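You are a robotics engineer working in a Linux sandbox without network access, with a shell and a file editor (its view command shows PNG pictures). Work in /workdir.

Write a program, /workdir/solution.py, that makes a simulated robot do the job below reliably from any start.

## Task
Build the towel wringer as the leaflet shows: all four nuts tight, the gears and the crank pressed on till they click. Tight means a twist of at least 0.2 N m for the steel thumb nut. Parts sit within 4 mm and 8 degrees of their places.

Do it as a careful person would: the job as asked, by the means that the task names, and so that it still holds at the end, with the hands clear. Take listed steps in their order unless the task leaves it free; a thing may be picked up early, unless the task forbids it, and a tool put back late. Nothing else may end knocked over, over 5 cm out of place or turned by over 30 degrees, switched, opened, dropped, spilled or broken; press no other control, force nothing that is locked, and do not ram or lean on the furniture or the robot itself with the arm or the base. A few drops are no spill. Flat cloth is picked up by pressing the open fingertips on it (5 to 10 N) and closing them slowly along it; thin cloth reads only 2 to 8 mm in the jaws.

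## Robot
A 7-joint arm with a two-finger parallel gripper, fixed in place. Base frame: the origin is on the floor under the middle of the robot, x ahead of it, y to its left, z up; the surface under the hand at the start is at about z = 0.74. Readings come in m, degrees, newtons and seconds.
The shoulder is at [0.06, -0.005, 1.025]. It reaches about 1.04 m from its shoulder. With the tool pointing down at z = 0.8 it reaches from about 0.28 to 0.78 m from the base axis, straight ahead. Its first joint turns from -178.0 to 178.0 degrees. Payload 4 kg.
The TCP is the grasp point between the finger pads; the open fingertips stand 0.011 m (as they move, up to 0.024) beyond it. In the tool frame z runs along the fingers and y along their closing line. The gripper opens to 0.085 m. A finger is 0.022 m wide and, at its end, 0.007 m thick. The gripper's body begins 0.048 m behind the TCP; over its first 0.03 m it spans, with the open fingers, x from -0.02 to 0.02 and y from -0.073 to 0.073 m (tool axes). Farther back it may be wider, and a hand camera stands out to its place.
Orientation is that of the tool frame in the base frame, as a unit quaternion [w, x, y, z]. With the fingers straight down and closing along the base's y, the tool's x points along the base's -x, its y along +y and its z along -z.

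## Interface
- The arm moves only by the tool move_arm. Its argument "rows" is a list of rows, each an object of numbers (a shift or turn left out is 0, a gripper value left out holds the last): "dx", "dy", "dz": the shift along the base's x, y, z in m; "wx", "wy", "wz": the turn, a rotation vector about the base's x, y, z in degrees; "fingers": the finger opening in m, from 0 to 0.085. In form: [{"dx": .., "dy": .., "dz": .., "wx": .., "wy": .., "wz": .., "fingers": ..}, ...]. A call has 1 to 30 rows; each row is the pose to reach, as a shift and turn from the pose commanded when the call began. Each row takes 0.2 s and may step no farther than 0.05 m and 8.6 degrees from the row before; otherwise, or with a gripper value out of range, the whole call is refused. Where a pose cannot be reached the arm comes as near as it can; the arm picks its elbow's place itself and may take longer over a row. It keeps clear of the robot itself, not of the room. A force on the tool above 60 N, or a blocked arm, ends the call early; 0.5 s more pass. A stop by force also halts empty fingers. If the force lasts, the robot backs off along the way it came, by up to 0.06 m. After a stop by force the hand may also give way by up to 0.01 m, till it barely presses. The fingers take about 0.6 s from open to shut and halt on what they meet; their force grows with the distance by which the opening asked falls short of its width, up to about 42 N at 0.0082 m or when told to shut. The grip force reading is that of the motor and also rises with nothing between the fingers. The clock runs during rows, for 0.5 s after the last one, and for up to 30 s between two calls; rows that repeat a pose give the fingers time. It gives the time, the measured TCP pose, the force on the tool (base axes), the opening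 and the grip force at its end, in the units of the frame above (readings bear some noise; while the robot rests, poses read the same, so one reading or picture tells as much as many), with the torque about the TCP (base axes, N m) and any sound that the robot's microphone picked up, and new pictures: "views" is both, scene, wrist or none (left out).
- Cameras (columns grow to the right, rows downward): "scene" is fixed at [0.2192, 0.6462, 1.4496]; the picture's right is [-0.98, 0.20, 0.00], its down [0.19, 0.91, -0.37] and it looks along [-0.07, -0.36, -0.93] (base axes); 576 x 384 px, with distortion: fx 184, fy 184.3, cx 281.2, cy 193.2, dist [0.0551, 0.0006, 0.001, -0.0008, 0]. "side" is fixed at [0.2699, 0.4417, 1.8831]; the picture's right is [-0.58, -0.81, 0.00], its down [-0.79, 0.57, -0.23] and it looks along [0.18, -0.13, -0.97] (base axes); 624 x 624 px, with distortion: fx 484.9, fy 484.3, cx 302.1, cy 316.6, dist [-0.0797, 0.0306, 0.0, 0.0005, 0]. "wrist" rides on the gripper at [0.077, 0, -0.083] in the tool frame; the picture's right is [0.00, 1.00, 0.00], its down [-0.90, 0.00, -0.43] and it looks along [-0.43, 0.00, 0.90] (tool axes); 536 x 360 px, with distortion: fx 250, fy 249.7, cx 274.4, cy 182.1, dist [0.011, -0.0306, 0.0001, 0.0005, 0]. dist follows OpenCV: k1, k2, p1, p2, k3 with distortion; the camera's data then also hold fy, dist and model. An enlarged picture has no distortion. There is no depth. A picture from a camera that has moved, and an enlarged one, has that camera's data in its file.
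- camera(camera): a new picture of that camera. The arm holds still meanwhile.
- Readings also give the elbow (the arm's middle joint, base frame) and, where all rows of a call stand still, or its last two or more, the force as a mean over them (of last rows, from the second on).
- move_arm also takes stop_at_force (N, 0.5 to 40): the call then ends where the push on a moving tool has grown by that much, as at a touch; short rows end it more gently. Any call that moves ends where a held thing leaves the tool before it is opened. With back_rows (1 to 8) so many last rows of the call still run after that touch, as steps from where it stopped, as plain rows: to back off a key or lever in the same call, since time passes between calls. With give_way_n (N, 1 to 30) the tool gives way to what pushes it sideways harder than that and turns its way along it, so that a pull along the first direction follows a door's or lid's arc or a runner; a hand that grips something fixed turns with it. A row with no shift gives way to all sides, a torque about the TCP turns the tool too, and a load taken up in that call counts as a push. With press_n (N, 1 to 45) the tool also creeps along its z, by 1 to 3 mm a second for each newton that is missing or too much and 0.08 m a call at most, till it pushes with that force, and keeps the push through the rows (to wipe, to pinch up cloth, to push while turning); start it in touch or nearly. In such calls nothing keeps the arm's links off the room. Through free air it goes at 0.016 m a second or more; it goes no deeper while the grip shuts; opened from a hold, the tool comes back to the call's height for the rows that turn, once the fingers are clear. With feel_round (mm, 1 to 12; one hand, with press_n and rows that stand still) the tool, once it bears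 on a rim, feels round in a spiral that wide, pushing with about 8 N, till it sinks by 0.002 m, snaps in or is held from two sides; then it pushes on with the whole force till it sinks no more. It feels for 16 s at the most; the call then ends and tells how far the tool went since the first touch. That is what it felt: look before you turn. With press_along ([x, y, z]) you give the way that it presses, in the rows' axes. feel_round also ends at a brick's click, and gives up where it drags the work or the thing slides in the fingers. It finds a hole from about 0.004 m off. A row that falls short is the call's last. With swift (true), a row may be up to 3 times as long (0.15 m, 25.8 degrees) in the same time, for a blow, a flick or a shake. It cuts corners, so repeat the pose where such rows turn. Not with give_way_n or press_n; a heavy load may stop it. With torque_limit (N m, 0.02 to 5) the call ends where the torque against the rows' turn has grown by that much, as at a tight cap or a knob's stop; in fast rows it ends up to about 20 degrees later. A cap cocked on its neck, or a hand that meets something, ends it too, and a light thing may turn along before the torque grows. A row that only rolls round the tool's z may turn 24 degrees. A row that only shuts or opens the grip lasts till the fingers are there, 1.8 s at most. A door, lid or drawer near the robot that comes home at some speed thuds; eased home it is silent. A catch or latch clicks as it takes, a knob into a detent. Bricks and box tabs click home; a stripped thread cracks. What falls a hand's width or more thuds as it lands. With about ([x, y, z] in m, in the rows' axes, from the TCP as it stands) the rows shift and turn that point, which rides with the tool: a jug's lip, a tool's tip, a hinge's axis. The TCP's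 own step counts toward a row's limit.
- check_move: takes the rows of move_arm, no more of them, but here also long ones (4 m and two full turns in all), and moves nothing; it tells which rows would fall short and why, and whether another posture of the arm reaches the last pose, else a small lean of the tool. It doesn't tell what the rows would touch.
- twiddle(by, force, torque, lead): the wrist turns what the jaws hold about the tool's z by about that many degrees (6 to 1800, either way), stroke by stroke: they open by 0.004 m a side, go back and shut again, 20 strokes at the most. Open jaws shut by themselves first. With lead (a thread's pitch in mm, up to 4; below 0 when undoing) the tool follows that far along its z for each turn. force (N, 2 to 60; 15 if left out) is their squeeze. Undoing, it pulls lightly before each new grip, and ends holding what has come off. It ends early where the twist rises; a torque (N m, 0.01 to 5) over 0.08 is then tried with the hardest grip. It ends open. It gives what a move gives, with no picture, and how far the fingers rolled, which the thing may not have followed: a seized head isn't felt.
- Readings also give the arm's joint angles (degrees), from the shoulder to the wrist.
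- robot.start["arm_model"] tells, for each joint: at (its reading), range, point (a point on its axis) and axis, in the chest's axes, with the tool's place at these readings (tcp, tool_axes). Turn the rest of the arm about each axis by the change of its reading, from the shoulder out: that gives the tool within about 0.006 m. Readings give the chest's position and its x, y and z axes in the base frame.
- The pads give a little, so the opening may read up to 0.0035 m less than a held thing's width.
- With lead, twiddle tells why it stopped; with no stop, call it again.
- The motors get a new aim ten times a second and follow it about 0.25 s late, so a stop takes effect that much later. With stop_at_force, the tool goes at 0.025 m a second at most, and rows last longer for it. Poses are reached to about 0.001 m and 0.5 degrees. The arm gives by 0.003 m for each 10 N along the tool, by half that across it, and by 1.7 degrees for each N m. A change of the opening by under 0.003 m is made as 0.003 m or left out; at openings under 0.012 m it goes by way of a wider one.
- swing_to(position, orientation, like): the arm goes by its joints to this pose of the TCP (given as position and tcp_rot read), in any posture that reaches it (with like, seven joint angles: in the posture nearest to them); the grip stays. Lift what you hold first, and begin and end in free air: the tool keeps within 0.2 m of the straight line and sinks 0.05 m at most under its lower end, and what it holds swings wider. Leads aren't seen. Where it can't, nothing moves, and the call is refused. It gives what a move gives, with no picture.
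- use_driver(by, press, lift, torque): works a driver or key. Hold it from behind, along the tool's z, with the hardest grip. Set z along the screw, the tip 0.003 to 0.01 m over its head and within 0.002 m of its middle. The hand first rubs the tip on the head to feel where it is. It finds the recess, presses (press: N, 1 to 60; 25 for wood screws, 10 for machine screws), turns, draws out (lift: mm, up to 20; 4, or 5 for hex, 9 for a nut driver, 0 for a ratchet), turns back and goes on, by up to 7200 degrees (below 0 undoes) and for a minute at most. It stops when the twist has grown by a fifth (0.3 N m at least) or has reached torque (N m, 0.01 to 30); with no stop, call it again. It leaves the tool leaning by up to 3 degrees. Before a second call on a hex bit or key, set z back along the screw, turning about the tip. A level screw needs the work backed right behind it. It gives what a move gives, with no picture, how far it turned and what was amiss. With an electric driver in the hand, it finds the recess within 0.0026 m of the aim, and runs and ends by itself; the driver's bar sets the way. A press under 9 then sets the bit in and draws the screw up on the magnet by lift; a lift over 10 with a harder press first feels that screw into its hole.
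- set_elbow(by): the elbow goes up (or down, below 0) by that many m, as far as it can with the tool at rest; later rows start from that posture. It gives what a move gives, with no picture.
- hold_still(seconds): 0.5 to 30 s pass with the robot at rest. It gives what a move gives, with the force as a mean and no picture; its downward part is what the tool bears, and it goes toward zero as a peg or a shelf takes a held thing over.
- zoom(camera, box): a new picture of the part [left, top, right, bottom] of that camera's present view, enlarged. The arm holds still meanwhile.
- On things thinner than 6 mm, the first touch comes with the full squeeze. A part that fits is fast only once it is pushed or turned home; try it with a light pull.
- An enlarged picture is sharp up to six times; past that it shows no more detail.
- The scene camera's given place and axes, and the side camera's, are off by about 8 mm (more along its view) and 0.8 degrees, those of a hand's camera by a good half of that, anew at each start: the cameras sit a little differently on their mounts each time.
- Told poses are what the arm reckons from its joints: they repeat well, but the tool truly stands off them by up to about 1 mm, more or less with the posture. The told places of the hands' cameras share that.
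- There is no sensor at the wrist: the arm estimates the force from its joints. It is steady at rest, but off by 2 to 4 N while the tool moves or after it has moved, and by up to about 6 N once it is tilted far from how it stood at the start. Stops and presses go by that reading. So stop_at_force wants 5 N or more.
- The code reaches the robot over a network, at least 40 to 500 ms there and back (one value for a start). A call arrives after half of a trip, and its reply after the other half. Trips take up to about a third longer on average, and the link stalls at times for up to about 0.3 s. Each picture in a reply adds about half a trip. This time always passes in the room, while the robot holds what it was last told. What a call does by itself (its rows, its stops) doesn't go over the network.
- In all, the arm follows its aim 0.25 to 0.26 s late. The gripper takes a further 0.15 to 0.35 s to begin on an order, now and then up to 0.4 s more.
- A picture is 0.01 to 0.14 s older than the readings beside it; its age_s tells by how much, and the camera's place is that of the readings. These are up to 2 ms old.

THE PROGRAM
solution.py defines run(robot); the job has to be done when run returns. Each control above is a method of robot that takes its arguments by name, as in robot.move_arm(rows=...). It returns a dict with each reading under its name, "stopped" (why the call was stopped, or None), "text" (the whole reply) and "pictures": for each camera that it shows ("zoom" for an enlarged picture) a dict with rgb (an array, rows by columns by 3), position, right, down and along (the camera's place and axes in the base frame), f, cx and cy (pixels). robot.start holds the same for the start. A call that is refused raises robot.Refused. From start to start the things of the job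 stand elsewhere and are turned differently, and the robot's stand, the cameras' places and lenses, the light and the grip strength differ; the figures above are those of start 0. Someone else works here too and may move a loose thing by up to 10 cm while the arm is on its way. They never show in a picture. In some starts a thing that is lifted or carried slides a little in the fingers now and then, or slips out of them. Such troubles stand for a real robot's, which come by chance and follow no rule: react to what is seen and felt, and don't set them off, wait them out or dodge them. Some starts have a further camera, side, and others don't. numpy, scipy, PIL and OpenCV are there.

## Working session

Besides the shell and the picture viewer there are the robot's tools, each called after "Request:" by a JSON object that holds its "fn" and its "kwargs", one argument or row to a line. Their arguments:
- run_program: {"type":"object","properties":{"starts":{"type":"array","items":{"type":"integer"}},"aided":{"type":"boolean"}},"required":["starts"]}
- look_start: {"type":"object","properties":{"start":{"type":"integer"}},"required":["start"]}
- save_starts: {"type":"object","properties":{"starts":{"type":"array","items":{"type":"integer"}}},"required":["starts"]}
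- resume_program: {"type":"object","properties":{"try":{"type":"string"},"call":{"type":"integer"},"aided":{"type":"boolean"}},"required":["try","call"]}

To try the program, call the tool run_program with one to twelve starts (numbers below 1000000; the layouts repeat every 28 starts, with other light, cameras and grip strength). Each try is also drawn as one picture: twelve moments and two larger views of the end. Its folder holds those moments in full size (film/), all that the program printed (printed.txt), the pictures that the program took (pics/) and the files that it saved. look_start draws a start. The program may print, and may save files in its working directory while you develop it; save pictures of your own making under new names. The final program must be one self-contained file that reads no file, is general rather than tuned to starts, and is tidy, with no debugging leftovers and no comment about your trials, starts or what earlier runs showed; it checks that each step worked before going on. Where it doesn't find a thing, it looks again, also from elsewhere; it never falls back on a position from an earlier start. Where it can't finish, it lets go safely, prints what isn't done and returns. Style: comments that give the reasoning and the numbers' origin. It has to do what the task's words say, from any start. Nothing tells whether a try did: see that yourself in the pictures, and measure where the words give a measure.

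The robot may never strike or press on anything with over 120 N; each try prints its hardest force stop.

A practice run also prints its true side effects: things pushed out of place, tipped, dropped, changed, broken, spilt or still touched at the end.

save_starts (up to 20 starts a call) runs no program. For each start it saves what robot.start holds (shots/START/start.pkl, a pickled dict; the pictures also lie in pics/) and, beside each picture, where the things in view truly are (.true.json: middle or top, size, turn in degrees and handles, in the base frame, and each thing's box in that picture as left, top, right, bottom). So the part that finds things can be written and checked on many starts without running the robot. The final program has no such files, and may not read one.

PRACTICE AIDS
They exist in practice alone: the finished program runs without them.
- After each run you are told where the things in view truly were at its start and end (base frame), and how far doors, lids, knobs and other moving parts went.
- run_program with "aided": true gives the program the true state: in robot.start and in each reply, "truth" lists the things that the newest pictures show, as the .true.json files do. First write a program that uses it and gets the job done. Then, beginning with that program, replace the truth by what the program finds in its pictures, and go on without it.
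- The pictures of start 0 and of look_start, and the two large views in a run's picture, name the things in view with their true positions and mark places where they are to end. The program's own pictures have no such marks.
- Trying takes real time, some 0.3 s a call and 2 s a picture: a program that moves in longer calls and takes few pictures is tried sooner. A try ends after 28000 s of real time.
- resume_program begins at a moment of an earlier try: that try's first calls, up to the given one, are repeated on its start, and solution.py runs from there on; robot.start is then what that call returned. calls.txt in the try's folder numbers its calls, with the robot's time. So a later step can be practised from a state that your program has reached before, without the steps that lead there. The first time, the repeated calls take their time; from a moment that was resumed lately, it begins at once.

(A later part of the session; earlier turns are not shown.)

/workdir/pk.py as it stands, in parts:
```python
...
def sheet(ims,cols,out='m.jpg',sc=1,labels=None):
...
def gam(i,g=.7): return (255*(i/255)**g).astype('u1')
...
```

Request:
{"fn": "run_program", "kwargs": {
  "starts": [140,141,142,143,144,145,146,147,148,149,150,151]
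}}

```text
start 140: the program ran to its end; ended at 2116 s after 779 calls; force stops 0; side effects: none; picture: runs/047_start140/film.png
truly, at the start (base frame, m): wringer frame middle [0.519, 0.271, 0.841], turned -86.0 degrees; drip pan middle [0.367, 0.27, 0.751], turned -93.0 degrees; bearing block middle [0.701, 0.202, 0.753], turned -109.0 degrees; pressure saddle middle [0.469, -0.231, 0.752], turned -8.0 degrees; coil spring middle [0.813, 0.032, 0.753], turned -100.0 degrees; bearing block middle [0.567, -0.269, 0.753], turned 157.0 degrees; pressure saddle middle [0.545, -0.018, 0.752], turned -16.0 degrees; coil spring middle [0.44, -0.183, 0.753], turned 49.0 degrees; lower roller middle [0.4, 0.602, 0.768], turned 166.0 degrees; upper roller middle [0.48, 0.591, 0.768], turned 166.0 degrees; feed board middle [0.581, 0.591, 0.762], turned -93.0 degrees; feed board middle [0.657, 0.587, 0.762], turned -93.0 degrees; bridge middle [0.665, -0.05, 0.762], turned -90.0 degrees; steel thumb nut middle [0.46, -0.055, 0.747], turned 31.0 degrees; steel thumb nut middle [0.724, 0.028, 0.747], turned 6.0 degrees; steel thumb nut middle [0.411, 0.021, 0.747], turned 117.0 degrees
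truly, at the end (base frame, m): wringer frame middle [0.519, 0.271, 0.841], turned -86.0 degrees; drip pan middle [0.519, 0.27, 0.766], turned 94.0 degrees; bearing block middle [0.512, 0.371, 0.818], turned -86.0 degrees; pressure saddle middle [0.513, 0.371, 0.89], turned 94.0 degrees; coil spring middle [0.513, 0.371, 0.905], turned -107.0 degrees; bearing block middle [0.526, 0.171, 0.818], turned -86.0 degrees; pressure saddle middle [0.527, 0.171, 0.89], turned -86.0 degrees; coil spring middle [0.526, 0.172, 0.905], turned 125.0 degrees; lower roller middle [0.52, 0.257, 0.823], turned -176.0 degrees; upper roller middle [0.52, 0.266, 0.866], turned -176.0 degrees; feed board middle [0.585, 0.276, 0.839], turned -86.0 degrees; feed board middle [0.454, 0.266, 0.839], turned -86.0 degrees; bridge middle [0.519, 0.271, 0.924], turned 94.0 degrees; steel thumb nut middle [0.54, 0.372, 0.935], turned 23.0 degrees; steel thumb nut middle [0.554, 0.173, 0.935], turned -23.0 degrees; steel thumb nut middle [0.484, 0.368, 0.935], turned 105.0 degrees
The wringer is built.

start 141: the program ran to its end; ended at 2244 s after 837 calls; force stops 0; side effects: none; picture: runs/047_start141/film.png
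truly, at the start (base frame, m): wringer frame middle [0.653, 0.197, 0.841], turned -100.0 degrees; drip pan middle [0.443, 0.13, 0.751], turned 92.0 degrees; bearing block middle [0.447, -0.086, 0.753], turned 38.0 degrees; pressure saddle middle [0.544, -0.209, 0.752], turned -74.0 degrees; coil spring middle [0.505, 0.118, 0.753], turned 175.0 degrees; bearing block middle [0.525, -0.165, 0.753], turned -99.0 degrees; pressure saddle middle [0.718, -0.267, 0.752], turned -70.0 degrees; coil spring middle [0.36, -0.096, 0.753], turned 146.0 degrees; lower roller middle [0.436, 0.471, 0.768], turned -177.0 degrees; upper roller middle [0.516, 0.483, 0.768], turned -178.0 degrees; feed board middle [0.656, 0.473, 0.762], turned -72.0 degrees; feed board middle [0.728, 0.497, 0.762], turned -72.0 degrees; bridge middle [0.675, -0.105, 0.762], turned -86.0 degrees; steel thumb nut middle [0.496, -0.02, 0.747], turned -152.0 degrees; steel thumb nut middle [0.558, -0.016, 0.747], turned -68.0 degrees; steel thumb nut middle [0.509, -0.086, 0.747], turned -120.0 degrees
truly, at the end (base frame, m): wringer frame middle [0.622, 0.207, 0.841], turned -84.0 degrees; drip pan middle [0.622, 0.206, 0.763], turned 97.0 degrees; bearing block middle [0.61, 0.307, 0.818], turned 97.0 degrees; pressure saddle middle [0.633, 0.108, 0.89], turned -84.0 degrees; coil spring middle [0.612, 0.307, 0.905], turned 118.0 degrees; bearing block middle [0.634, 0.108, 0.818], turned -83.0 degrees; pressure saddle middle [0.611, 0.307, 0.89], turned -84.0 degrees; coil spring middle [0.633, 0.108, 0.905], turned 153.0 degrees; lower roller middle [0.623, 0.194, 0.823], turned -173.0 degrees; upper roller middle [0.623, 0.203, 0.866], turned -174.0 degrees; feed board middle [0.688, 0.215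, 0.839], turned -83.0 degrees; feed board middle [0.557, 0.2, 0.839], turned -83.0 degrees; bridge middle [0.623, 0.207, 0.924], turned 96.0 degrees; steel thumb nut middle [0.583, 0.303, 0.935], turned -147.0 degrees; steel thumb nut middle [0.605, 0.104, 0.935], turned -41.0 degrees; steel thumb nut middle [0.639, 0.309, 0.935], turned -77.0 degrees
The wringer is built.

start 142: the program ran to its end; ended at 2409 s after 853 calls; force stops 0; side effects: none; picture: runs/047_start142/film.png
truly, at the start (base frame, m): wringer frame middle [0.301, 0.555, 0.841], turned -45.0 degrees; drip pan middle [0.199, 0.414, 0.751], turned 160.0 degrees; bearing block middle [0.717, 0.194, 0.753], turned -61.0 degrees; pressure saddle middle [0.558, 0.214, 0.752], turned -8.0 degrees; coil spring middle [0.5, 0.386, 0.753], turned -23.0 degrees; bearing block middle [0.399, 0.415, 0.753], turned -123.0 degrees; pressure saddle middle [0.78, 0.331, 0.752], turned 167.0 degrees; coil spring middle [0.307, 0.256, 0.753], turned -116.0 degrees; lower roller middle [-0.004, 0.651, 0.768], turned -146.0 degrees; upper roller middle [0.058, 0.702, 0.768], turned -147.0 degrees; feed board middle [0.138, 0.823, 0.762], turned -63.0 degrees; feed board middle [0.206, 0.857, 0.762], turned -63.0 degrees; bridge middle [0.6, 0.456, 0.762], turned -53.0 degrees; steel thumb nut middle [0.426, 0.631, 0.747], turned 48.0 degrees; steel thumb nut middle [0.469, 0.428, 0.747], turned -69.0 degrees; steel thumb nut middle [0.6, 0.275, 0.747], turned -35.0 degrees
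truly, at the end (base frame, m): wringer frame middle [0.291, 0.55, 0.841], turned -40.0 degrees; drip pan middle [0.29, 0.551, 0.763], turned 140.0 degrees; bearing block middle [0.367, 0.486, 0.818], turned -40.0 degrees; pressure saddle middle [0.367, 0.487, 0.89], turned -40.0 degrees; coil spring middle [0.367, 0.487, 0.905], turned 28.0 degrees; bearing block middle [0.213, 0.615, 0.818], turned -40.0 degrees; pressure saddle middle [0.214, 0.615, 0.89], turned 140.0 degrees; coil spring middle [0.213, 0.615, 0.905], turned 64.0 degrees; lower roller middle [0.3, 0.541, 0.823], turned -130.0 degrees; upper roller middle [0.294, 0.548, 0.866], turned -130.0 degrees; feed board middle [0.333, 0.602, 0.839], turned -40.0 degrees; feed board middle [0.248, 0.5, 0.839], turned -40.0 degrees; bridge middle [0.291, 0.551, 0.924], turned -40.0 degrees; steel thumb nut middle [0.196, 0.593, 0.935], turned -77.0 degrees; steel thumb nut middle [0.349, 0.465, 0.935], turned -40.0 degrees; steel thumb nut middle [0.385, 0.508, 0.935], turned 9.0 degrees
The wringer is built.

start 143: the program ran to its end; ended at 2021 s after 885 calls; force stops 0; side effects: none; picture: runs/047_start143/film.png
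truly, at the start (base frame, m): wringer frame middle [0.662, -0.239, 0.841], turned 148.0 degrees; drip pan middle [0.444, -0.145, 0.751], turned 63.0 degrees; bearing block middle [0.657, -0.472, 0.753], turned 62.0 degrees; pressure saddle middle [0.478, -0.356, 0.752], turned 35.0 degrees; coil spring middle [0.268, -0.53, 0.753], turned 114.0 degrees; bearing block middle [0.417, -0.392, 0.753], turned 55.0 degrees; pressure saddle middle [0.356, -0.268, 0.752], turned -144.0 degrees; coil spring middle [0.614, -0.435, 0.753], turned 0.0 degrees; lower roller middle [0.698, 0.117, 0.768], turned 135.0 degrees; upper roller middle [0.761, 0.067, 0.768], turned 135.0 degrees; feed board middle [0.89, -0.04, 0.762], turned -111.0 degrees; feed board middle [0.961, -0.066, 0.762], turned -111.0 degrees; bridge middle [0.47, -0.535, 0.762], turned -116.0 degrees; steel thumb nut middle [0.305, -0.468, 0.747], turned 179.0 degrees; steel thumb nut middle [0.455, -0.264, 0.747], turned 103.0 degrees; steel thumb nut middle [0.318, -0.689, 0.747], turned 121.0 degrees
truly, at the end (base frame, m): wringer frame middle [0.591, -0.151, 0.841], turned 128.0 degrees; drip pan middle [0.593, -0.152, 0.763], turned -52.0 degrees; bearing block middle [0.654, -0.23, 0.818], turned 128.0 degrees; pressure saddle middle [0.53, -0.074, 0.89], turned 128.0 degrees; coil spring middle [0.53, -0.074, 0.905], turned -149.0 degrees; bearing block middle [0.53, -0.073, 0.818], turned 128.0 degrees; pressure saddle middle [0.653, -0.231, 0.89], turned -52.0 degrees; coil spring middle [0.654, -0.23, 0.905], turned 94.0 degrees; lower roller middle [0.584, -0.141, 0.823], turned 38.0 degrees; upper roller middle [0.588, -0.149, 0.866], turned 38.0 degrees; feed board middle [0.54, -0.193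, 0.839], turned -52.0 degrees; feed board middle [0.643, -0.112, 0.839], turned 128.0 degrees; bridge middle [0.591, -0.151, 0.924], turned -52.0 degrees; steel thumb nut middle [0.508, -0.09, 0.935], turned 167.0 degrees; steel thumb nut middle [0.552, -0.056, 0.935], turned 86.0 degrees; steel thumb nut middle [0.675, -0.213, 0.935], turned 136.0 degrees
The wringer is built.

start 144: the program ran to its end; ended at 2192 s after 892 calls; force stops 0; side effects: none; picture: runs/047_start144/film.png
truly, at the start (base frame, m): wringer frame middle [0.655, -0.26, 0.841], turned 28.0 degrees; drip pan middle [0.502, -0.145, 0.751], turned 58.0 degrees; bearing block middle [0.399, -0.387, 0.753], turned -122.0 degrees; pressure saddle middle [0.296, -0.331, 0.752], turned -129.0 degrees; coil spring middle [0.239, -0.497, 0.753], turned 84.0 degrees; bearing block middle [0.206, -0.435, 0.753], turned -148.0 degrees; pressure saddle middle [0.31, -0.661, 0.752], turned -14.0 degrees; coil spring middle [0.404, -0.309, 0.753], turned 96.0 degrees; lower roller middle [0.685, 0.089, 0.768], turned 136.0 degrees; upper roller middle [0.749, 0.04, 0.768], turned 136.0 degrees; feed board middle [0.884, -0.023, 0.762], turned -141.0 degrees; feed board middle [0.932, -0.082, 0.762], turned -141.0 degrees; bridge middle [0.437, -0.554, 0.762], turned -135.0 degrees; steel thumb nut middle [0.344, -0.368, 0.747], turned -139.0 degrees; steel thumb nut middle [0.524, -0.578, 0.747], turned -101.0 degrees; steel thumb nut middle [0.44, -0.26, 0.747], turned -172.0 degrees
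truly, at the end (base frame, m): wringer frame middle [0.574, -0.247, 0.841], turned 28.0 degrees; drip pan middle [0.575, -0.246, 0.763], turned 28.0 degrees; bearing block middle [0.487, -0.294, 0.818], turned -152.0 degrees; pressure saddle middle [0.487, -0.294, 0.89], turned -152.0 degrees; coil spring middle [0.487, -0.294, 0.905], turned 152.0 degrees; bearing block middle [0.663, -0.199, 0.818], turned -152.0 degrees; pressure saddle middle [0.663, -0.2, 0.89], turned 28.0 degrees; coil spring middle [0.663, -0.199, 0.905], turned -37.0 degrees; lower roller middle [0.562, -0.253, 0.823], turned 118.0 degrees; upper roller middle [0.571, -0.25, 0.866], turned 118.0 degrees; feed board middle [0.605, -0.305, 0.839], turned -152.0 degrees; feed board middle [0.544, -0.189, 0.839], turned -152.0 degrees; bridge middle [0.574, -0.248, 0.924], turned -152.0 degrees; steel thumb nut middle [0.499, -0.319, 0.935], turned -164.0 degrees; steel thumb nut middle [0.676, -0.225, 0.935], turned -108.0 degrees; steel thumb nut middle [0.473, -0.269, 0.935], turned -129.0 degrees
The wringer is built.

start 145: the program ran to its end; ended at 2458 s after 1071 calls; force stops 0; side effects: none; picture: runs/047_start145/film.png
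truly, at the start (base frame, m): wringer frame middle [0.397, 0.479, 0.841], turned -75.0 degrees; drip pan middle [0.247, 0.3, 0.751], turned -57.0 degrees; bearing block middle [0.546, 0.233, 0.753], turned -80.0 degrees; pressure saddle middle [0.396, 0.158, 0.752], turned -152.0 degrees; coil spring middle [0.746, 0.093, 0.753], turned -20.0 degrees; bearing block middle [0.749, 0.158, 0.753], turned 163.0 degrees; pressure saddle middle [0.469, 0.167, 0.752], turned -3.0 degrees; coil spring middle [0.572, 0.197, 0.753], turned -41.0 degrees; lower roller middle [0.034, 0.523, 0.768], turned -136.0 degrees; upper roller middle [0.085, 0.585, 0.768], turned -136.0 degrees; feed board middle [0.19, 0.719, 0.762], turned -57.0 degrees; feed board middle [0.254, 0.76, 0.762], turned -57.0 degrees; bridge middle [0.643, 0.313, 0.762], turned -42.0 degrees; steel thumb nut middle [0.439, 0.22, 0.747], turned -121.0 degrees; steel thumb nut middle [0.6, 0.407, 0.747], turned 174.0 degrees; steel thumb nut middle [0.486, 0.293, 0.747], turned -150.0 degrees
truly, at the end (base frame, m): wringer frame middle [0.375, 0.478, 0.841], turned -65.0 degrees; drip pan middle [0.375, 0.477, 0.763], turned 116.0 degrees; bearing block middle [0.418, 0.388, 0.818], turned -65.0 degrees; pressure saddle middle [0.333, 0.569, 0.89], turned 115.0 degrees; coil spring middle [0.333, 0.569, 0.905], turned 65.0 degrees; bearing block middle [0.332, 0.569, 0.818], turned 115.0 degrees; pressure saddle middle [0.418, 0.388, 0.89], turned -65.0 degrees; coil spring middle [0.419, 0.388, 0.905], turned 16.0 degrees; lower roller middle [0.381, 0.466, 0.823], turned -155.0 degrees; upper roller middle [0.378, 0.475, 0.866], turned -155.0 degrees; feed board middle [0.315, 0.45, 0.839],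 turned -65.0 degrees; feed board middle [0.435, 0.507, 0.839], turned -65.0 degrees; bridge middle [0.375, 0.477, 0.924], turned 115.0 degrees; steel thumb nut middle [0.358, 0.58, 0.935], turned -116.0 degrees; steel thumb nut middle [0.307, 0.556, 0.935], turned -176.0 degrees; steel thumb nut middle [0.443, 0.4, 0.935], turned -128.0 degrees
The wringer is built.

start 146: the program ran to its end; ended at 2032 s after 914 calls; force stops 0; side effects: none; picture: runs/047_start146/film.png
truly, at the start (base frame, m): wringer frame middle [0.374, 0.548, 0.841], turned -136.0 degrees; drip pan middle [0.238, 0.365, 0.751], turned -52.0 degrees; bearing block middle [0.746, 0.169, 0.753], turned -115.0 degrees; pressure saddle middle [0.611, 0.236, 0.752], turned -115.0 degrees; coil spring middle [0.422, 0.293, 0.753], turned 151.0 degrees; bearing block middle [0.495, 0.148, 0.753], turned 151.0 degrees; pressure saddle middle [0.483, 0.353, 0.752], turned -94.0 degrees; coil spring middle [0.384, 0.213, 0.753], turned -148.0 degrees; lower roller middle [0.035, 0.628, 0.768], turned -117.0 degrees; upper roller middle [0.065, 0.703, 0.768], turned -118.0 degrees; feed board middle [0.235, 0.742, 0.762], turned -26.0 degrees; feed board middle [0.269, 0.81, 0.762], turned -26.0 degrees; bridge middle [0.624, 0.369, 0.762], turned -44.0 degrees; steel thumb nut middle [0.569, 0.293, 0.747], turned 146.0 degrees; steel thumb nut middle [0.665, 0.599, 0.747], turned 69.0 degrees; steel thumb nut middle [0.391, 0.339, 0.747], turned 5.0 degrees
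truly, at the end (base frame, m): wringer frame middle [0.342, 0.371, 0.841], turned -84.0 degrees; drip pan middle [0.342, 0.372, 0.763], turned -84.0 degrees; bearing block middle [0.33, 0.471, 0.818], turned -84.0 degrees; pressure saddle middle [0.352, 0.273, 0.89], turned -84.0 degrees; coil spring middle [0.352, 0.273, 0.905], turned -157.0 degrees; bearing block middle [0.352, 0.272, 0.818], turned 96.0 degrees; pressure saddle middle [0.331, 0.471, 0.89], turned -84.0 degrees; coil spring middle [0.331, 0.471, 0.905], turned -103.0 degrees; lower roller middle [0.343, 0.358, 0.823], turned -174.0 degrees; upper roller middle [0.343, 0.367, 0.866], turned -174.0 degrees; feed board middle [0.407, 0.379, 0.839], turned -84.0 degrees; feed board middle [0.276, 0.365, 0.839], turned 96.0 degrees; bridge middle [0.341, 0.371, 0.924], turned 96.0 degrees; steel thumb nut middle [0.38, 0.275, 0.935], turned 112.0 degrees; steel thumb nut middle [0.303, 0.468, 0.935], turned 101.0 degrees; steel thumb nut middle [0.359, 0.474, 0.935], turned -34.0 degrees
The wringer is built.

start 147: the program ran to its end; ended at 2208 s after 815 calls; force stops 0; side effects: none; picture: runs/047_start147/film.png
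truly, at the start (base frame, m): wringer frame middle [0.618, 0.182, 0.841], turned 138.0 degrees; drip pan middle [0.389, 0.216, 0.751], turned -88.0 degrees; bearing block middle [0.339, -0.212, 0.753], turned 21.0 degrees; pressure saddle middle [0.562, -0.083, 0.752], turned -85.0 degrees; coil spring middle [0.472, -0.124, 0.753], turned 109.0 degrees; bearing block middle [0.734, -0.025, 0.753], turned 6.0 degrees; pressure saddle middle [0.629, -0.003, 0.752], turned 111.0 degrees; coil spring middle [0.381, -0.275, 0.753], turned -33.0 degrees; lower roller middle [0.431, 0.487, 0.768], turned -179.0 degrees; upper roller middle [0.511, 0.496, 0.768], turned -180.0 degrees; feed board middle [0.632, 0.482, 0.762], turned -79.0 degrees; feed board middle [0.707, 0.497, 0.762], turned -79.0 degrees; bridge middle [0.665, -0.15, 0.762], turned -90.0 degrees; steel thumb nut middle [0.396, -0.363, 0.747], turned -149.0 degrees; steel thumb nut middle [0.536, -0.037, 0.747], turned 35.0 degrees; steel thumb nut middle [0.36, -0.16, 0.747], turned 78.0 degrees
truly, at the end (base frame, m): wringer frame middle [0.602, 0.187, 0.841], turned 143.0 degrees; drip pan middle [0.602, 0.186, 0.763], turned -37.0 degrees; bearing block middle [0.522, 0.246, 0.818], turned 143.0 degrees; pressure saddle middle [0.522, 0.246, 0.89], turned -37.0 degrees; coil spring middle [0.522, 0.246, 0.905], turned 120.0 degrees; bearing block middle [0.683, 0.127, 0.818], turned 143.0 degrees; pressure saddle middle [0.682, 0.126, 0.89], turned 143.0 degrees; coil spring middle [0.682, 0.126, 0.905], turned -9.0 degrees; lower roller middle [0.591, 0.195, 0.823], turned 53.0 degrees; upper roller middle [0.598, 0.188, 0.866], turned 53.0 degrees; feed board middle [0.563, 0.133, 0.839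], turned 143.0 degrees; feed board middle [0.642, 0.239, 0.839], turned 143.0 degrees; bridge middle [0.601, 0.187, 0.924], turned -37.0 degrees; steel thumb nut middle [0.505, 0.224, 0.935], turned -107.0 degrees; steel thumb nut middle [0.538, 0.269, 0.935], turned 34.0 degrees; steel thumb nut middle [0.699, 0.149, 0.935], turned 90.0 degrees
The wringer is built.

start 148: the program ran to its end; ended at 2046 s after 789 calls; force stops 0; side effects: none; picture: runs/047_start148/film.png
truly, at the start (base frame, m): wringer frame middle [0.583, 0.232, 0.841], turned -90.0 degrees; drip pan middle [0.32, 0.301, 0.751], turned 83.0 degrees; bearing block middle [0.505, -0.009, 0.753], turned -30.0 degrees; pressure saddle middle [0.461, 0.108, 0.752], turned -125.0 degrees; coil spring middle [0.499, -0.08, 0.753], turned -110.0 degrees; bearing block middle [0.63, -0.244, 0.753], turned -103.0 degrees; pressure saddle middle [0.387, -0.059, 0.752], turned 144.0 degrees; coil spring middle [0.312, 0.132, 0.753], turned -93.0 degrees; lower roller middle [0.38, 0.546, 0.768], turned -178.0 degrees; upper roller middle [0.459, 0.557, 0.768], turned -179.0 degrees; feed board middle [0.574, 0.578, 0.762], turned -66.0 degrees; feed board middle [0.644, 0.609, 0.762], turned -66.0 degrees; bridge middle [0.642, -0.051, 0.762], turned -102.0 degrees; steel thumb nut middle [0.453, 0.309, 0.747], turned -158.0 degrees; steel thumb nut middle [0.33, -0.124, 0.747], turned 50.0 degrees; steel thumb nut middle [0.428, -0.219, 0.747], turned -161.0 degrees
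truly, at the end (base frame, m): wringer frame middle [0.583, 0.232, 0.841], turned -90.0 degrees; drip pan middle [0.583, 0.232, 0.763], turned -90.0 degrees; bearing block middle [0.582, 0.332, 0.818], turned -90.0 degrees; pressure saddle middle [0.582, 0.332, 0.89], turned -90.0 degrees; coil spring middle [0.584, 0.133, 0.905], turned -58.0 degrees; bearing block middle [0.584, 0.132, 0.818], turned -90.0 degrees; pressure saddle middle [0.584, 0.132, 0.89], turned 90.0 degrees; coil spring middle [0.582, 0.332, 0.905], turned 49.0 degrees; lower roller middle [0.583, 0.218, 0.823], turned -179.0 degrees; upper roller middle [0.584, 0.228, 0.866], turned -180.0 degrees; feed board middle [0.649, 0.233, 0.839], turned -90.0 degrees; feed board middle [0.517, 0.232, 0.839], turned -89.0 degrees; bridge middle [0.584, 0.231, 0.924], turned -89.0 degrees; steel thumb nut middle [0.61, 0.332, 0.935], turned 61.0 degrees; steel thumb nut middle [0.554, 0.332, 0.935], turned 76.0 degrees; steel thumb nut middle [0.556, 0.132, 0.935], turned -167.0 degrees
The wringer is built.

start 149: the program ran to its end; ended at 1861 s after 796 calls; force stops 0; side effects: none; picture: runs/047_start149/film.png
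truly, at the start (base frame, m): wringer frame middle [0.395, 0.488, 0.841], turned 132.0 degrees; drip pan middle [0.214, 0.385, 0.751], turned -75.0 degrees; bearing block middle [0.514, 0.199, 0.753], turned 159.0 degrees; pressure saddle middle [0.634, 0.029, 0.752], turned -144.0 degrees; coil spring middle [0.792, 0.147, 0.753], turned -63.0 degrees; bearing block middle [0.401, 0.102, 0.753], turned 20.0 degrees; pressure saddle middle [0.46, 0.232, 0.752], turned 123.0 degrees; coil spring middle [0.556, -0.029, 0.753], turned -127.0 degrees; lower roller middle [0.02, 0.581, 0.768], turned -142.0 degrees; upper roller middle [0.078, 0.636, 0.768], turned -143.0 degrees; feed board middle [0.159, 0.696, 0.762], turned -51.0 degrees; feed board middle [0.218, 0.744, 0.762], turned -51.0 degrees; bridge middle [0.682, 0.334, 0.762], turned -48.0 degrees; steel thumb nut middle [0.47, 0.061, 0.747], turned -67.0 degrees; steel thumb nut middle [0.368, 0.327, 0.747], turned -98.0 degrees; steel thumb nut middle [0.541, 0.256, 0.747], turned 27.0 degrees
truly, at the end (base frame, m): wringer frame middle [0.395, 0.488, 0.841], turned 132.0 degrees; drip pan middle [0.396, 0.488, 0.763], turned 133.0 degrees; bearing block middle [0.462, 0.414, 0.818], turned 132.0 degrees; pressure saddle middle [0.328, 0.563, 0.89], turned -48.0 degrees; coil spring middle [0.328, 0.563, 0.905], turned -17.0 degrees; bearing block middle [0.327, 0.563, 0.818], turned 132.0 degrees; pressure saddle middle [0.462, 0.414, 0.89], turned 132.0 degrees; coil spring middle [0.461, 0.414, 0.905], turned -55.0 degrees; lower roller middle [0.404, 0.478, 0.823], turned -138.0 degrees; upper roller middle [0.399, 0.486, 0.866], turned -138.0 degrees; feed board middle [0.346, 0.445, 0.839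], turned -48.0 degrees; feed board middle [0.443, 0.533, 0.839], turned -48.0 degrees; bridge middle [0.395, 0.488, 0.924], turned 132.0 degrees; steel thumb nut middle [0.349, 0.581, 0.935], turned -6.0 degrees; steel thumb nut middle [0.307, 0.544, 0.935], turned 52.0 degrees; steel thumb nut middle [0.441, 0.395, 0.935], turned 46.0 degrees
The wringer is built.

start 150: the program ran to its end; ended at 2182 s after 820 calls; force stops 0; side effects: none; picture: runs/047_start150/film.png
truly, at the start (base frame, m): wringer frame middle [0.585, 0.282, 0.841], turned -1.0 degrees; drip pan middle [0.367, 0.224, 0.751], turned -86.0 degrees; bearing block middle [0.579, -0.209, 0.753], turned -162.0 degrees; pressure saddle middle [0.756, 0.148, 0.752], turned -27.0 degrees; coil spring middle [0.355, 0.102, 0.753], turned -67.0 degrees; bearing block middle [0.344, -0.064, 0.753], turned -180.0 degrees; pressure saddle middle [0.366, -0.001, 0.752], turned -79.0 degrees; coil spring middle [0.691, 0.116, 0.753], turned 84.0 degrees; lower roller middle [0.393, 0.505, 0.768], turned 179.0 degrees; upper roller middle [0.473, 0.512, 0.768], turned 178.0 degrees; feed board middle [0.693, 0.515, 0.762], turned -82.0 degrees; feed board middle [0.768, 0.525, 0.762], turned -82.0 degrees; bridge middle [0.667, -0.058, 0.762], turned -84.0 degrees; steel thumb nut middle [0.675, -0.223, 0.747], turned -7.0 degrees; steel thumb nut middle [0.483, 0.085, 0.747], turned -39.0 degrees; steel thumb nut middle [0.408, -0.322, 0.747], turned -161.0 degrees
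truly, at the end (base frame, m): wringer frame middle [0.566, 0.188, 0.841], turned 55.0 degrees; drip pan middle [0.567, 0.189, 0.763], turned 55.0 degrees; bearing block middle [0.509, 0.107, 0.818], turned -125.0 degrees; pressure saddle middle [0.509, 0.106, 0.89], turned 55.0 degrees; coil spring middle [0.623, 0.271, 0.905], turned 21.0 degrees; bearing block middle [0.623, 0.271, 0.818], turned -125.0 degrees; pressure saddle middle [0.624, 0.27, 0.89], turned 55.0 degrees; coil spring middle [0.509, 0.106, 0.905], turned 109.0 degrees; lower roller middle [0.558, 0.178, 0.823], turned 145.0 degrees; upper roller middle [0.564, 0.184, 0.866], turned 145.0 degrees; feed board middle [0.62, 0.15, 0.839], turned -125.0 degrees; feed board middle [0.512, 0.227, 0.839], turned 55.0 degrees; bridge middle [0.566, 0.188, 0.924], turned 55.0 degrees; steel thumb nut middle [0.531, 0.091, 0.935], turned 37.0 degrees; steel thumb nut middle [0.601, 0.286, 0.935], turned -17.0 degrees; steel thumb nut middle [0.486, 0.123, 0.935], turned -140.0 degrees
The wringer is built.

start 151: the program ran to its end; ended at 2108 s after 882 calls; force stops 0; side effects: none; picture: runs/047_start151/film.png
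truly, at the start (base frame, m): wringer frame middle [0.594, 0.223, 0.841], turned -1.0 degrees; drip pan middle [0.376, 0.211, 0.751], turned 71.0 degrees; bearing block middle [0.553, -0.177, 0.753], turned -162.0 degrees; pressure saddle middle [0.352, -0.073, 0.752], turned 98.0 degrees; coil spring middle [0.546, 0.091, 0.753], turned 61.0 degrees; bearing block middle [0.712, 0.028, 0.753], turned 55.0 degrees; pressure saddle middle [0.598, 0.099, 0.752], turned 85.0 degrees; coil spring middle [0.369, -0.007, 0.753], turned 28.0 degrees; lower roller middle [0.418, 0.458, 0.768], turned 174.0 degrees; upper roller middle [0.499, 0.458, 0.768], turned 173.0 degrees; feed board middle [0.646, 0.488, 0.762], turned -87.0 degrees; feed board middle [0.722, 0.492, 0.762], turned -87.0 degrees; bridge middle [0.694, -0.135, 0.762], turned -81.0 degrees; steel thumb nut middle [0.359, 0.067, 0.747], turned 43.0 degrees; steel thumb nut middle [0.794, -0.244, 0.747], turned 144.0 degrees; steel thumb nut middle [0.399, -0.278, 0.747], turned 162.0 degrees
truly, at the end (base frame, m): wringer frame middle [0.577, 0.192, 0.841], turned -18.0 degrees; drip pan middle [0.577, 0.192, 0.763], turned 162.0 degrees; bearing block middle [0.673, 0.162, 0.818], turned -18.0 degrees; pressure saddle middle [0.672, 0.162, 0.89], turned -18.0 degrees; coil spring middle [0.482, 0.222, 0.905], turned 41.0 degrees; bearing block middle [0.482, 0.223, 0.818], turned 162.0 degrees; pressure saddle middle [0.482, 0.222, 0.89], turned 162.0 degrees; coil spring middle [0.673, 0.162, 0.905], turned -73.0 degrees; lower roller middle [0.564, 0.197, 0.823], turned 72.0 degrees; upper roller middle [0.572, 0.193, 0.866], turned 72.0 degrees; feed board middle [0.557, 0.128, 0.839],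 turned 162.0 degrees; feed board middle [0.597, 0.255, 0.839], turned 162.0 degrees; bridge middle [0.576, 0.193, 0.924], turned -18.0 degrees; steel thumb nut middle [0.663, 0.135, 0.935], turned -5.0 degrees; steel thumb nut middle [0.68, 0.189, 0.935], turned 100.0 degrees; steel thumb nut middle [0.49, 0.249, 0.935], turned -129.0 degrees
The wringer is built.
```

```bash
cd /workdir; ls runs/047_start140 runs/047_start140/film; ls runs/047_start140/pics | grep png | sed -n 55,100p | tr '\n' ' '; sed -n 85,130p runs/047_start140/calls.txt | tr '\n' ';'
```

```text
runs/047_start140:
calls.txt
film
film.png
pics
printed.txt
solution.py

runs/047_start140/film:
00_0s.png
01_41s.png
02_119s.png
03_212s.png
04_343s.png
05_477s.png
06_734s.png
07_1011s.png
08_1260s.png
09_1475s.png
10_1824s.png
11_2116s.png
110_zoom.png 113_zoom.png 117_wrist.png 119_zoom.png 125_wrist.png 126_zoom.png 129_wrist.png 130_zoom.png 136_wrist.png 137_zoom.png 139_wrist.png 140_zoom.png 148_zoom.png 155_zoom.png 158_zoom.png 162_zoom.png 168_zoom.png 170_zoom.png 181_zoom.png 186_zoom.png 189_zoom.png 193_zoom.png 199_zoom.png 201_zoom.png 212_zoom.png 217_zoom.png 221_zoom.png 225_wrist.png 226_zoom.png 232_wrist.png 233_zoom.png 235_wrist.png 236_zoom.png 243_zoom.png 249_zoom.png 252_zoom.png 256_wrist.png 257_zoom.png 263_wrist.png 264_zoom.png 266_wrist.png 267_zoom.png 274_zoom.png 280_zoom.png 283_zoom.png 287_wrist.png 85 251.4 s swing_to;86 259.4 s move_arm;87 259.9 s zoom;88 262.2 s move_arm;89 265.2 s move_arm;90 265.7 s zoom;91 268.1 s move_arm;92 270.1 s move_arm;93 272.5 s move_arm;94 273.0 s camera;95 273.6 s zoom;96 279.6 s move_arm;97 291.9 s swing_to;98 301.5 s move_arm;99 303.4 s move_arm;100 303.9 s camera;101 304.5 s zoom;102 307.7 s move_arm;103 308.1 s camera;104 308.8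 s zoom;105 311.9 s move_arm;106 313.4 s move_arm;107 315.3 s move_arm;108 317.4 s move_arm;109 318.7 s move_arm;110 319.2 s camera;111 319.9 s zoom;112 323.2 s move_arm;113 323.6 s camera;114 324.3 s zoom;115 327.5 s move_arm;116 328.8 s move_arm;117 331.3 s move_arm;118 333.3 s move_arm;119 335.2 s move_arm;120 338.2 s move_arm;121 338.9 s zoom;122 342.6 s move_arm;123 345.9 s move_arm;124 355.3 s swing_to;125 362.8 s move_arm;126 363.3 s zoom;127 365.6 s move_arm;128 368.6 s move_arm;129 369.1 s zoom;130 370.9 s move_arm;
```

View /workdir/runs/047_start140/film.png

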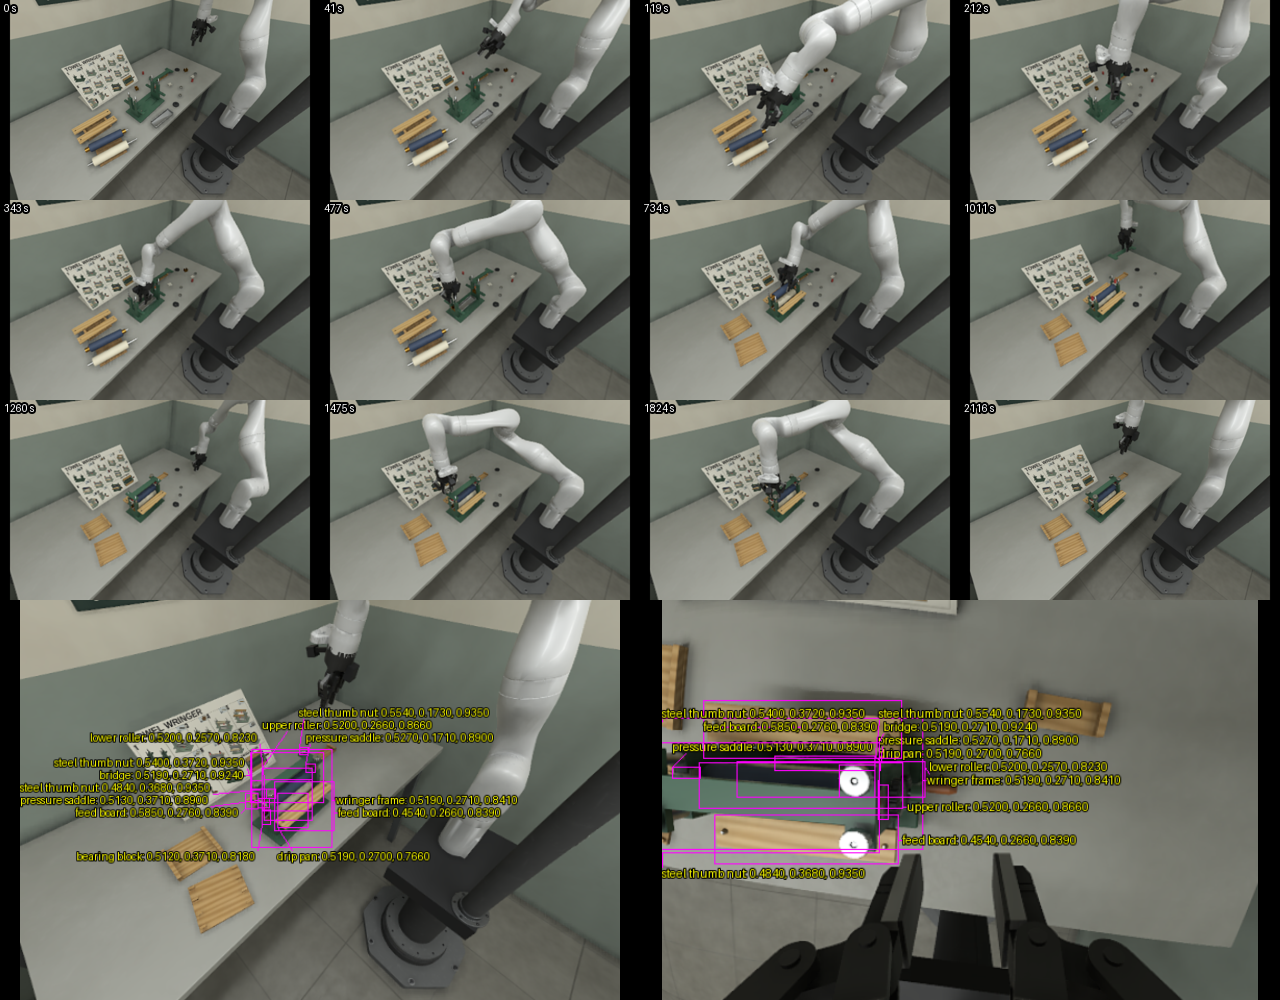

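```bash
cd /workdir; python - <<'EOF'
from pk import *
d='runs/047_start140/pics/'
N=['110_zoom','117_wrist','119_zoom','125_wrist','129_wrist','130_zoom','136_wrist','139_wrist','140_zoom','148_zoom']
sheet([gam(cv2.imread(d+n+'.png')[...,::-1]) for n in N],3,sc=.9,labels=N)
EOF
```

```text
(no output)
```

View /workdir/m.jpg

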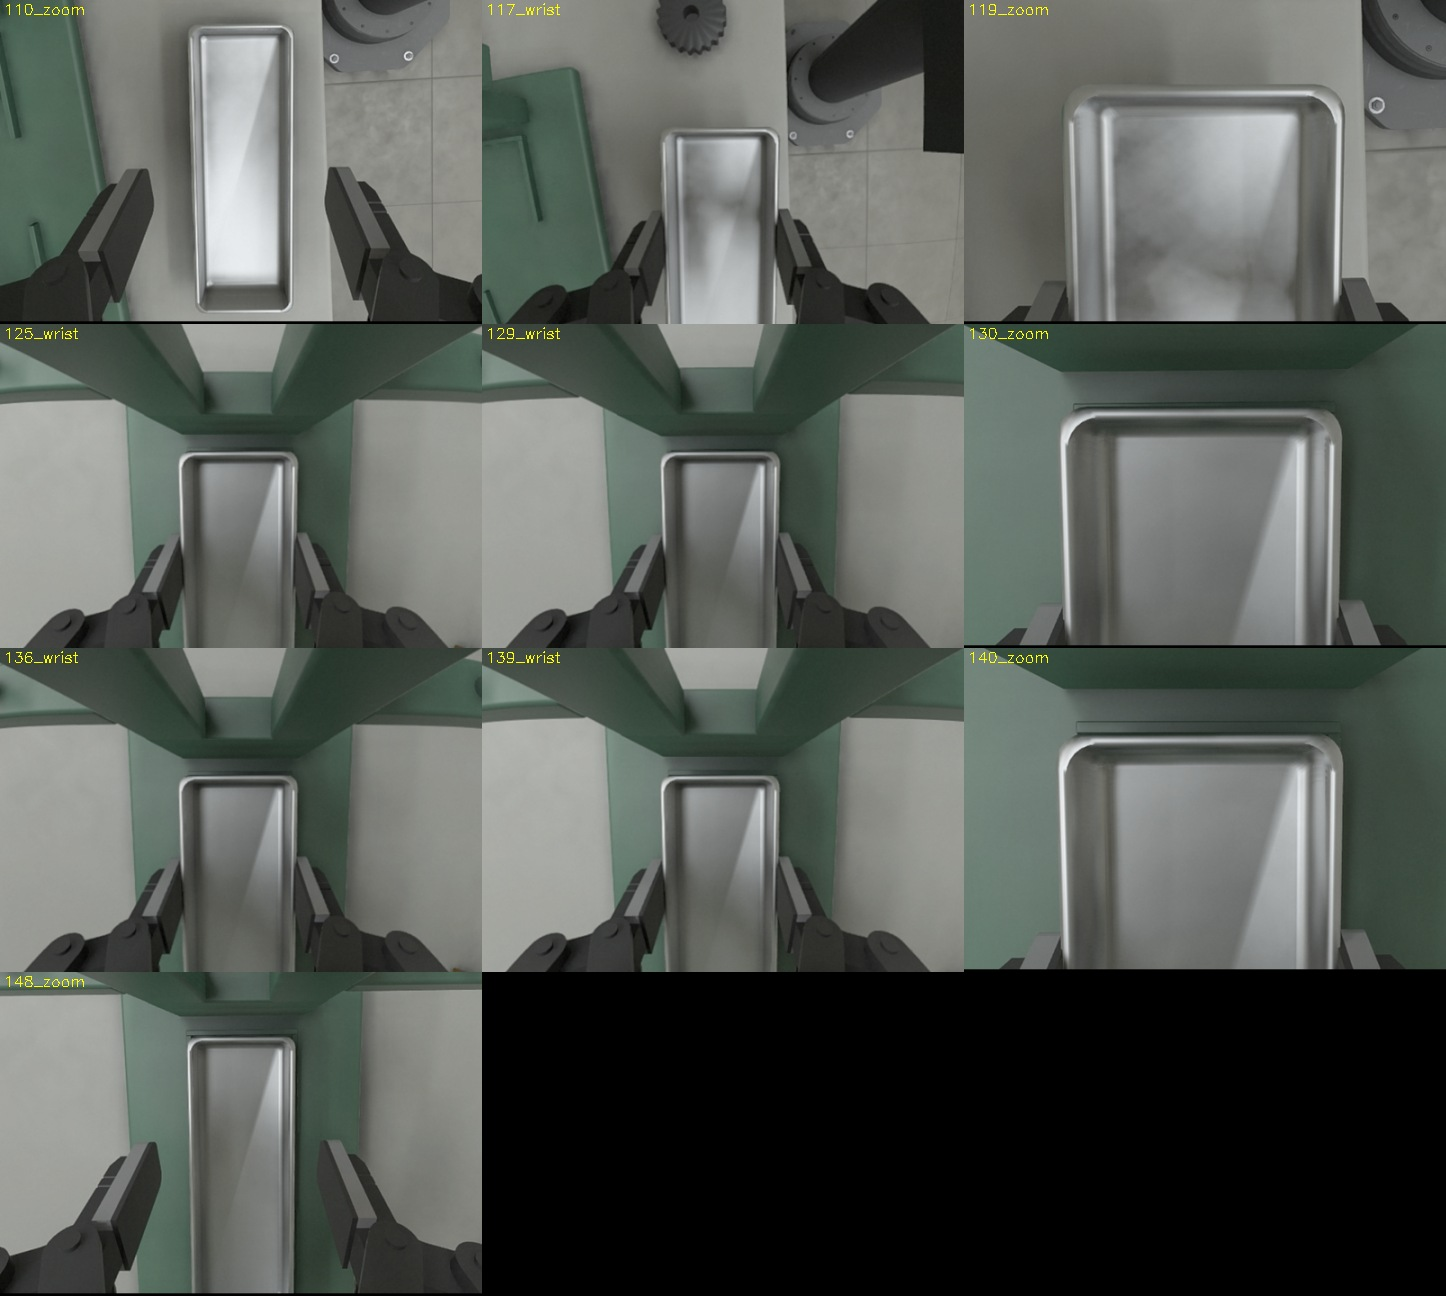

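```bash
cd /workdir; for d in runs/0{3[4-9],4[0-4]}_start*; do [ -f $d/state_s0.txt ] && echo $(basename $d) $(awk '/checkpoint survey/{f=1} /checkpoint s0/{f=0} f&&/^slid to|^FELT|^SLID|^gripped/{printf "%s %s; ", $1, ($1=="gripped"?$4:$3)} f&&/^close_up/{l=$0} END{gsub(/ +/," ",l); sub(/^[^]]*]/,"",l); print l}' $d/log.txt); done | cut -c1-170
```

```text
034_start84 gripped 55.199999999999996; slid 2.7; FELT -0.3; slid -0.5; [-0.02 -0.31 1.32] [1.02 0.15 0.15] 0.49 0.98
034_start85 gripped 54.9; slid -0.3; [-0.5 -0.13 2.44] [ 0.24 -0.35 0.06] 0.57 0.97
034_start86 gripped 55.199999999999996; slid -0.1; [ 0.37 -0.57 3.01] [-0.25 -0.77 -0.28] 0.54 0.97
034_start88 gripped 55.1; slid -0.0; [ 0.01 -0.88 0.65] [-0.57 -1.49 -0.21] 0.52 0.98
034_start89 gripped 54.800000000000004; gripped 54.800000000000004; slid -1.5; [ 0.81 -0.51 0.67] [ 1.33 -0.3 0.22] 0.51 0.98
034_start91 gripped 54.800000000000004; slid -0.2; [0.21 0.21 0.97] [-0.73 -0.5 -0.27] 0.60 0.98
034_start92 gripped 55.300000000000004; slid 0.4; [ 0.16 -0.02 2.2 ] [ 0.35 -0.35 -0.46] 0.49 0.98
034_start93 gripped 55.300000000000004; slid 0.4; [-0.39 0.02 1.48] [ 1.12 0.28 -0.18] 0.47 0.97
034_start94 gripped 54.9; slid -0.1; [-0.57 -0.39 1.74] [-1.33 -0.77 0.05] 0.54 0.99
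034_start95 gripped 54.9; slid 5.9; slid -0.6; [-0.06 -0.42 1.77] [-1.1 -0.89 -0.22] 0.58 0.98
034_start96 gripped 54.800000000000004; slid -0.1; [ 0.31 -0.29 1.52] [ 0.39 -1.21 0.07] 0.57 0.99
034_start97 gripped 55.199999999999996; slid 0.2; [ 0.4 -0.03 0.55] [0.37 0.21 0.07] 0.51 0.97
042_start100 gripped 54.9; slid -0.0; [-0.39 -0.19 1.99] [-0.73 -0.17 0.01] 0.64 1.00
042_start102 gripped 54.9; slid 4.7; slid 1.8; [-0.46 -0.62 1.66] [-1. -1.08 0.17] 0.59 1.00
042_start103 gripped 55.300000000000004; gripped 54.9; gripped 54.9; slid 2.7; FELT -1.0; slid -1.0; [0.94 0.34 3.16] [ 0.15 -0.6 0.15] 0.57 0.96
042_start104 gripped 54.9; slid 4.5; slid -0.8; [-0.44 0.22 3.13] [ 0.05 -0.65 0.17] 0.58 0.98
042_start105 gripped 54.800000000000004; slid 2.8; FELT -0.1; slid -0.2; [ 0.4 -0.11 2.44] [-0.13 -0.34 -0.5 ] 0.60 0.98
042_start106 gripped 54.699999999999996; slid 2.6; FELT -1.5; slid -1.5; [ 0.41 -0.81 2.96] [-0.36 -0.59 0.73] 0.58 0.98
042_start107 gripped 54.699999999999996; slid 2.7; FELT -0.4; slid -0.5; [-1.08 0.09 2.38] [ 0.23 -0.31 0.03] 0.55 0.98
042_start110 gripped 55.1; slid 3.5; FELT -1.6; slid -1.6; [ 0.42 -0.66 1.84] [-0.35 0.2 -0.09] 0.58 0.98
042_start111 gripped 54.9; slid 0.1; [ 0.9 -0.85 2.96] [-0.54 -0.97 0.1 ] 0.58 0.93
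042_start87 gripped 54.800000000000004; slid 3.3; FELT -0.2; slid -0.4; [-0.42 -0.45 1.95] [-1.75 0.11 -0.6 ] 0.57 0.97
042_start98 gripped 54.699999999999996; slid 0.3; [-0.39 -0.83 2.37] [-1.14 -0.36 -0.21] 0.60 0.99
042_start99 gripped 55.4; slid 4.7; slid 1.4; [ 0.29 -0.28 3.24] [-0.18 -0.68 0.25] 0.64 0.95
044_start112 gripped 54.800000000000004; SLID ; slid -1.0; [ 0.68 -0.42 2.71] [-0.23 -0.22 0.27] 0.58 0.98
044_start113 gripped 54.699999999999996; slid 2.7; FELT -1.4; slid -1.4; [ 0.95 -0.73 2.45] [-0.2 -0.51 -0.05] 0.51 0.97
044_start114 gripped 54.800000000000004; slid 0.4; [ 0.49 -0.15 3.25] [ 0.17 -0.8 -0.06] 0.54 0.97
044_start115 gripped 55.199999999999996; SLID ; SLID ; slid 3.0; FELT 1.9; slid 2.4; FELT 0.2; slid 0.1; [-0.18 -0.03 1.99] [-0.71 0.32 0.67] 0.60 1.00
044_start116 gripped 54.699999999999996; SLID ; slid 3.2; FELT -1.7; slid -1.7; [ 0.61 -0.14 2.96] [-0.52 -0.19 0.75] 0.56 0.97
044_start117 gripped 54.699999999999996; slid 3.2; FELT -0.8; slid -0.8; [0.1 1.15 2.97] [ 0.53 -0.99 -0.6 ] 0.53 0.89
044_start118 gripped 55.4; slid 0.3; [-0.29 -0.18 2.72] [-0.56 -1.06 -0.35] 0.56 1.00
044_start119 gripped 54.800000000000004; slid 0.2; [-0.66 0.65 1.72] [-0.01 0.08 0. ] 0.63 1.00
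044_start120 gripped 54.800000000000004; slid 4.5; slid -1.2; [-0.52 0.17 2.47] [ 0.46 -0.15 0.09] 0.54 0.99
044_start121 gripped 55.199999999999996; slid 3.0; FELT 0.4; slid 0.3; [ 0.31 -0.03 -1.13] [ 0.23 -0.03 0.08] 0.60 0.96
044_start122 gripped 55.300000000000004; SLID ; slid 3.5; FELT -0.1; slid -0.2; [0.75 0.4 1.69] [-1.16 -1.08 0. ] 0.54 1.00
044_start131 gripped 55.1; slid 0.1; [ 0.52 -0.63 2.62] [-0.33 -0.38 -0.18] 0.51 0.99
```

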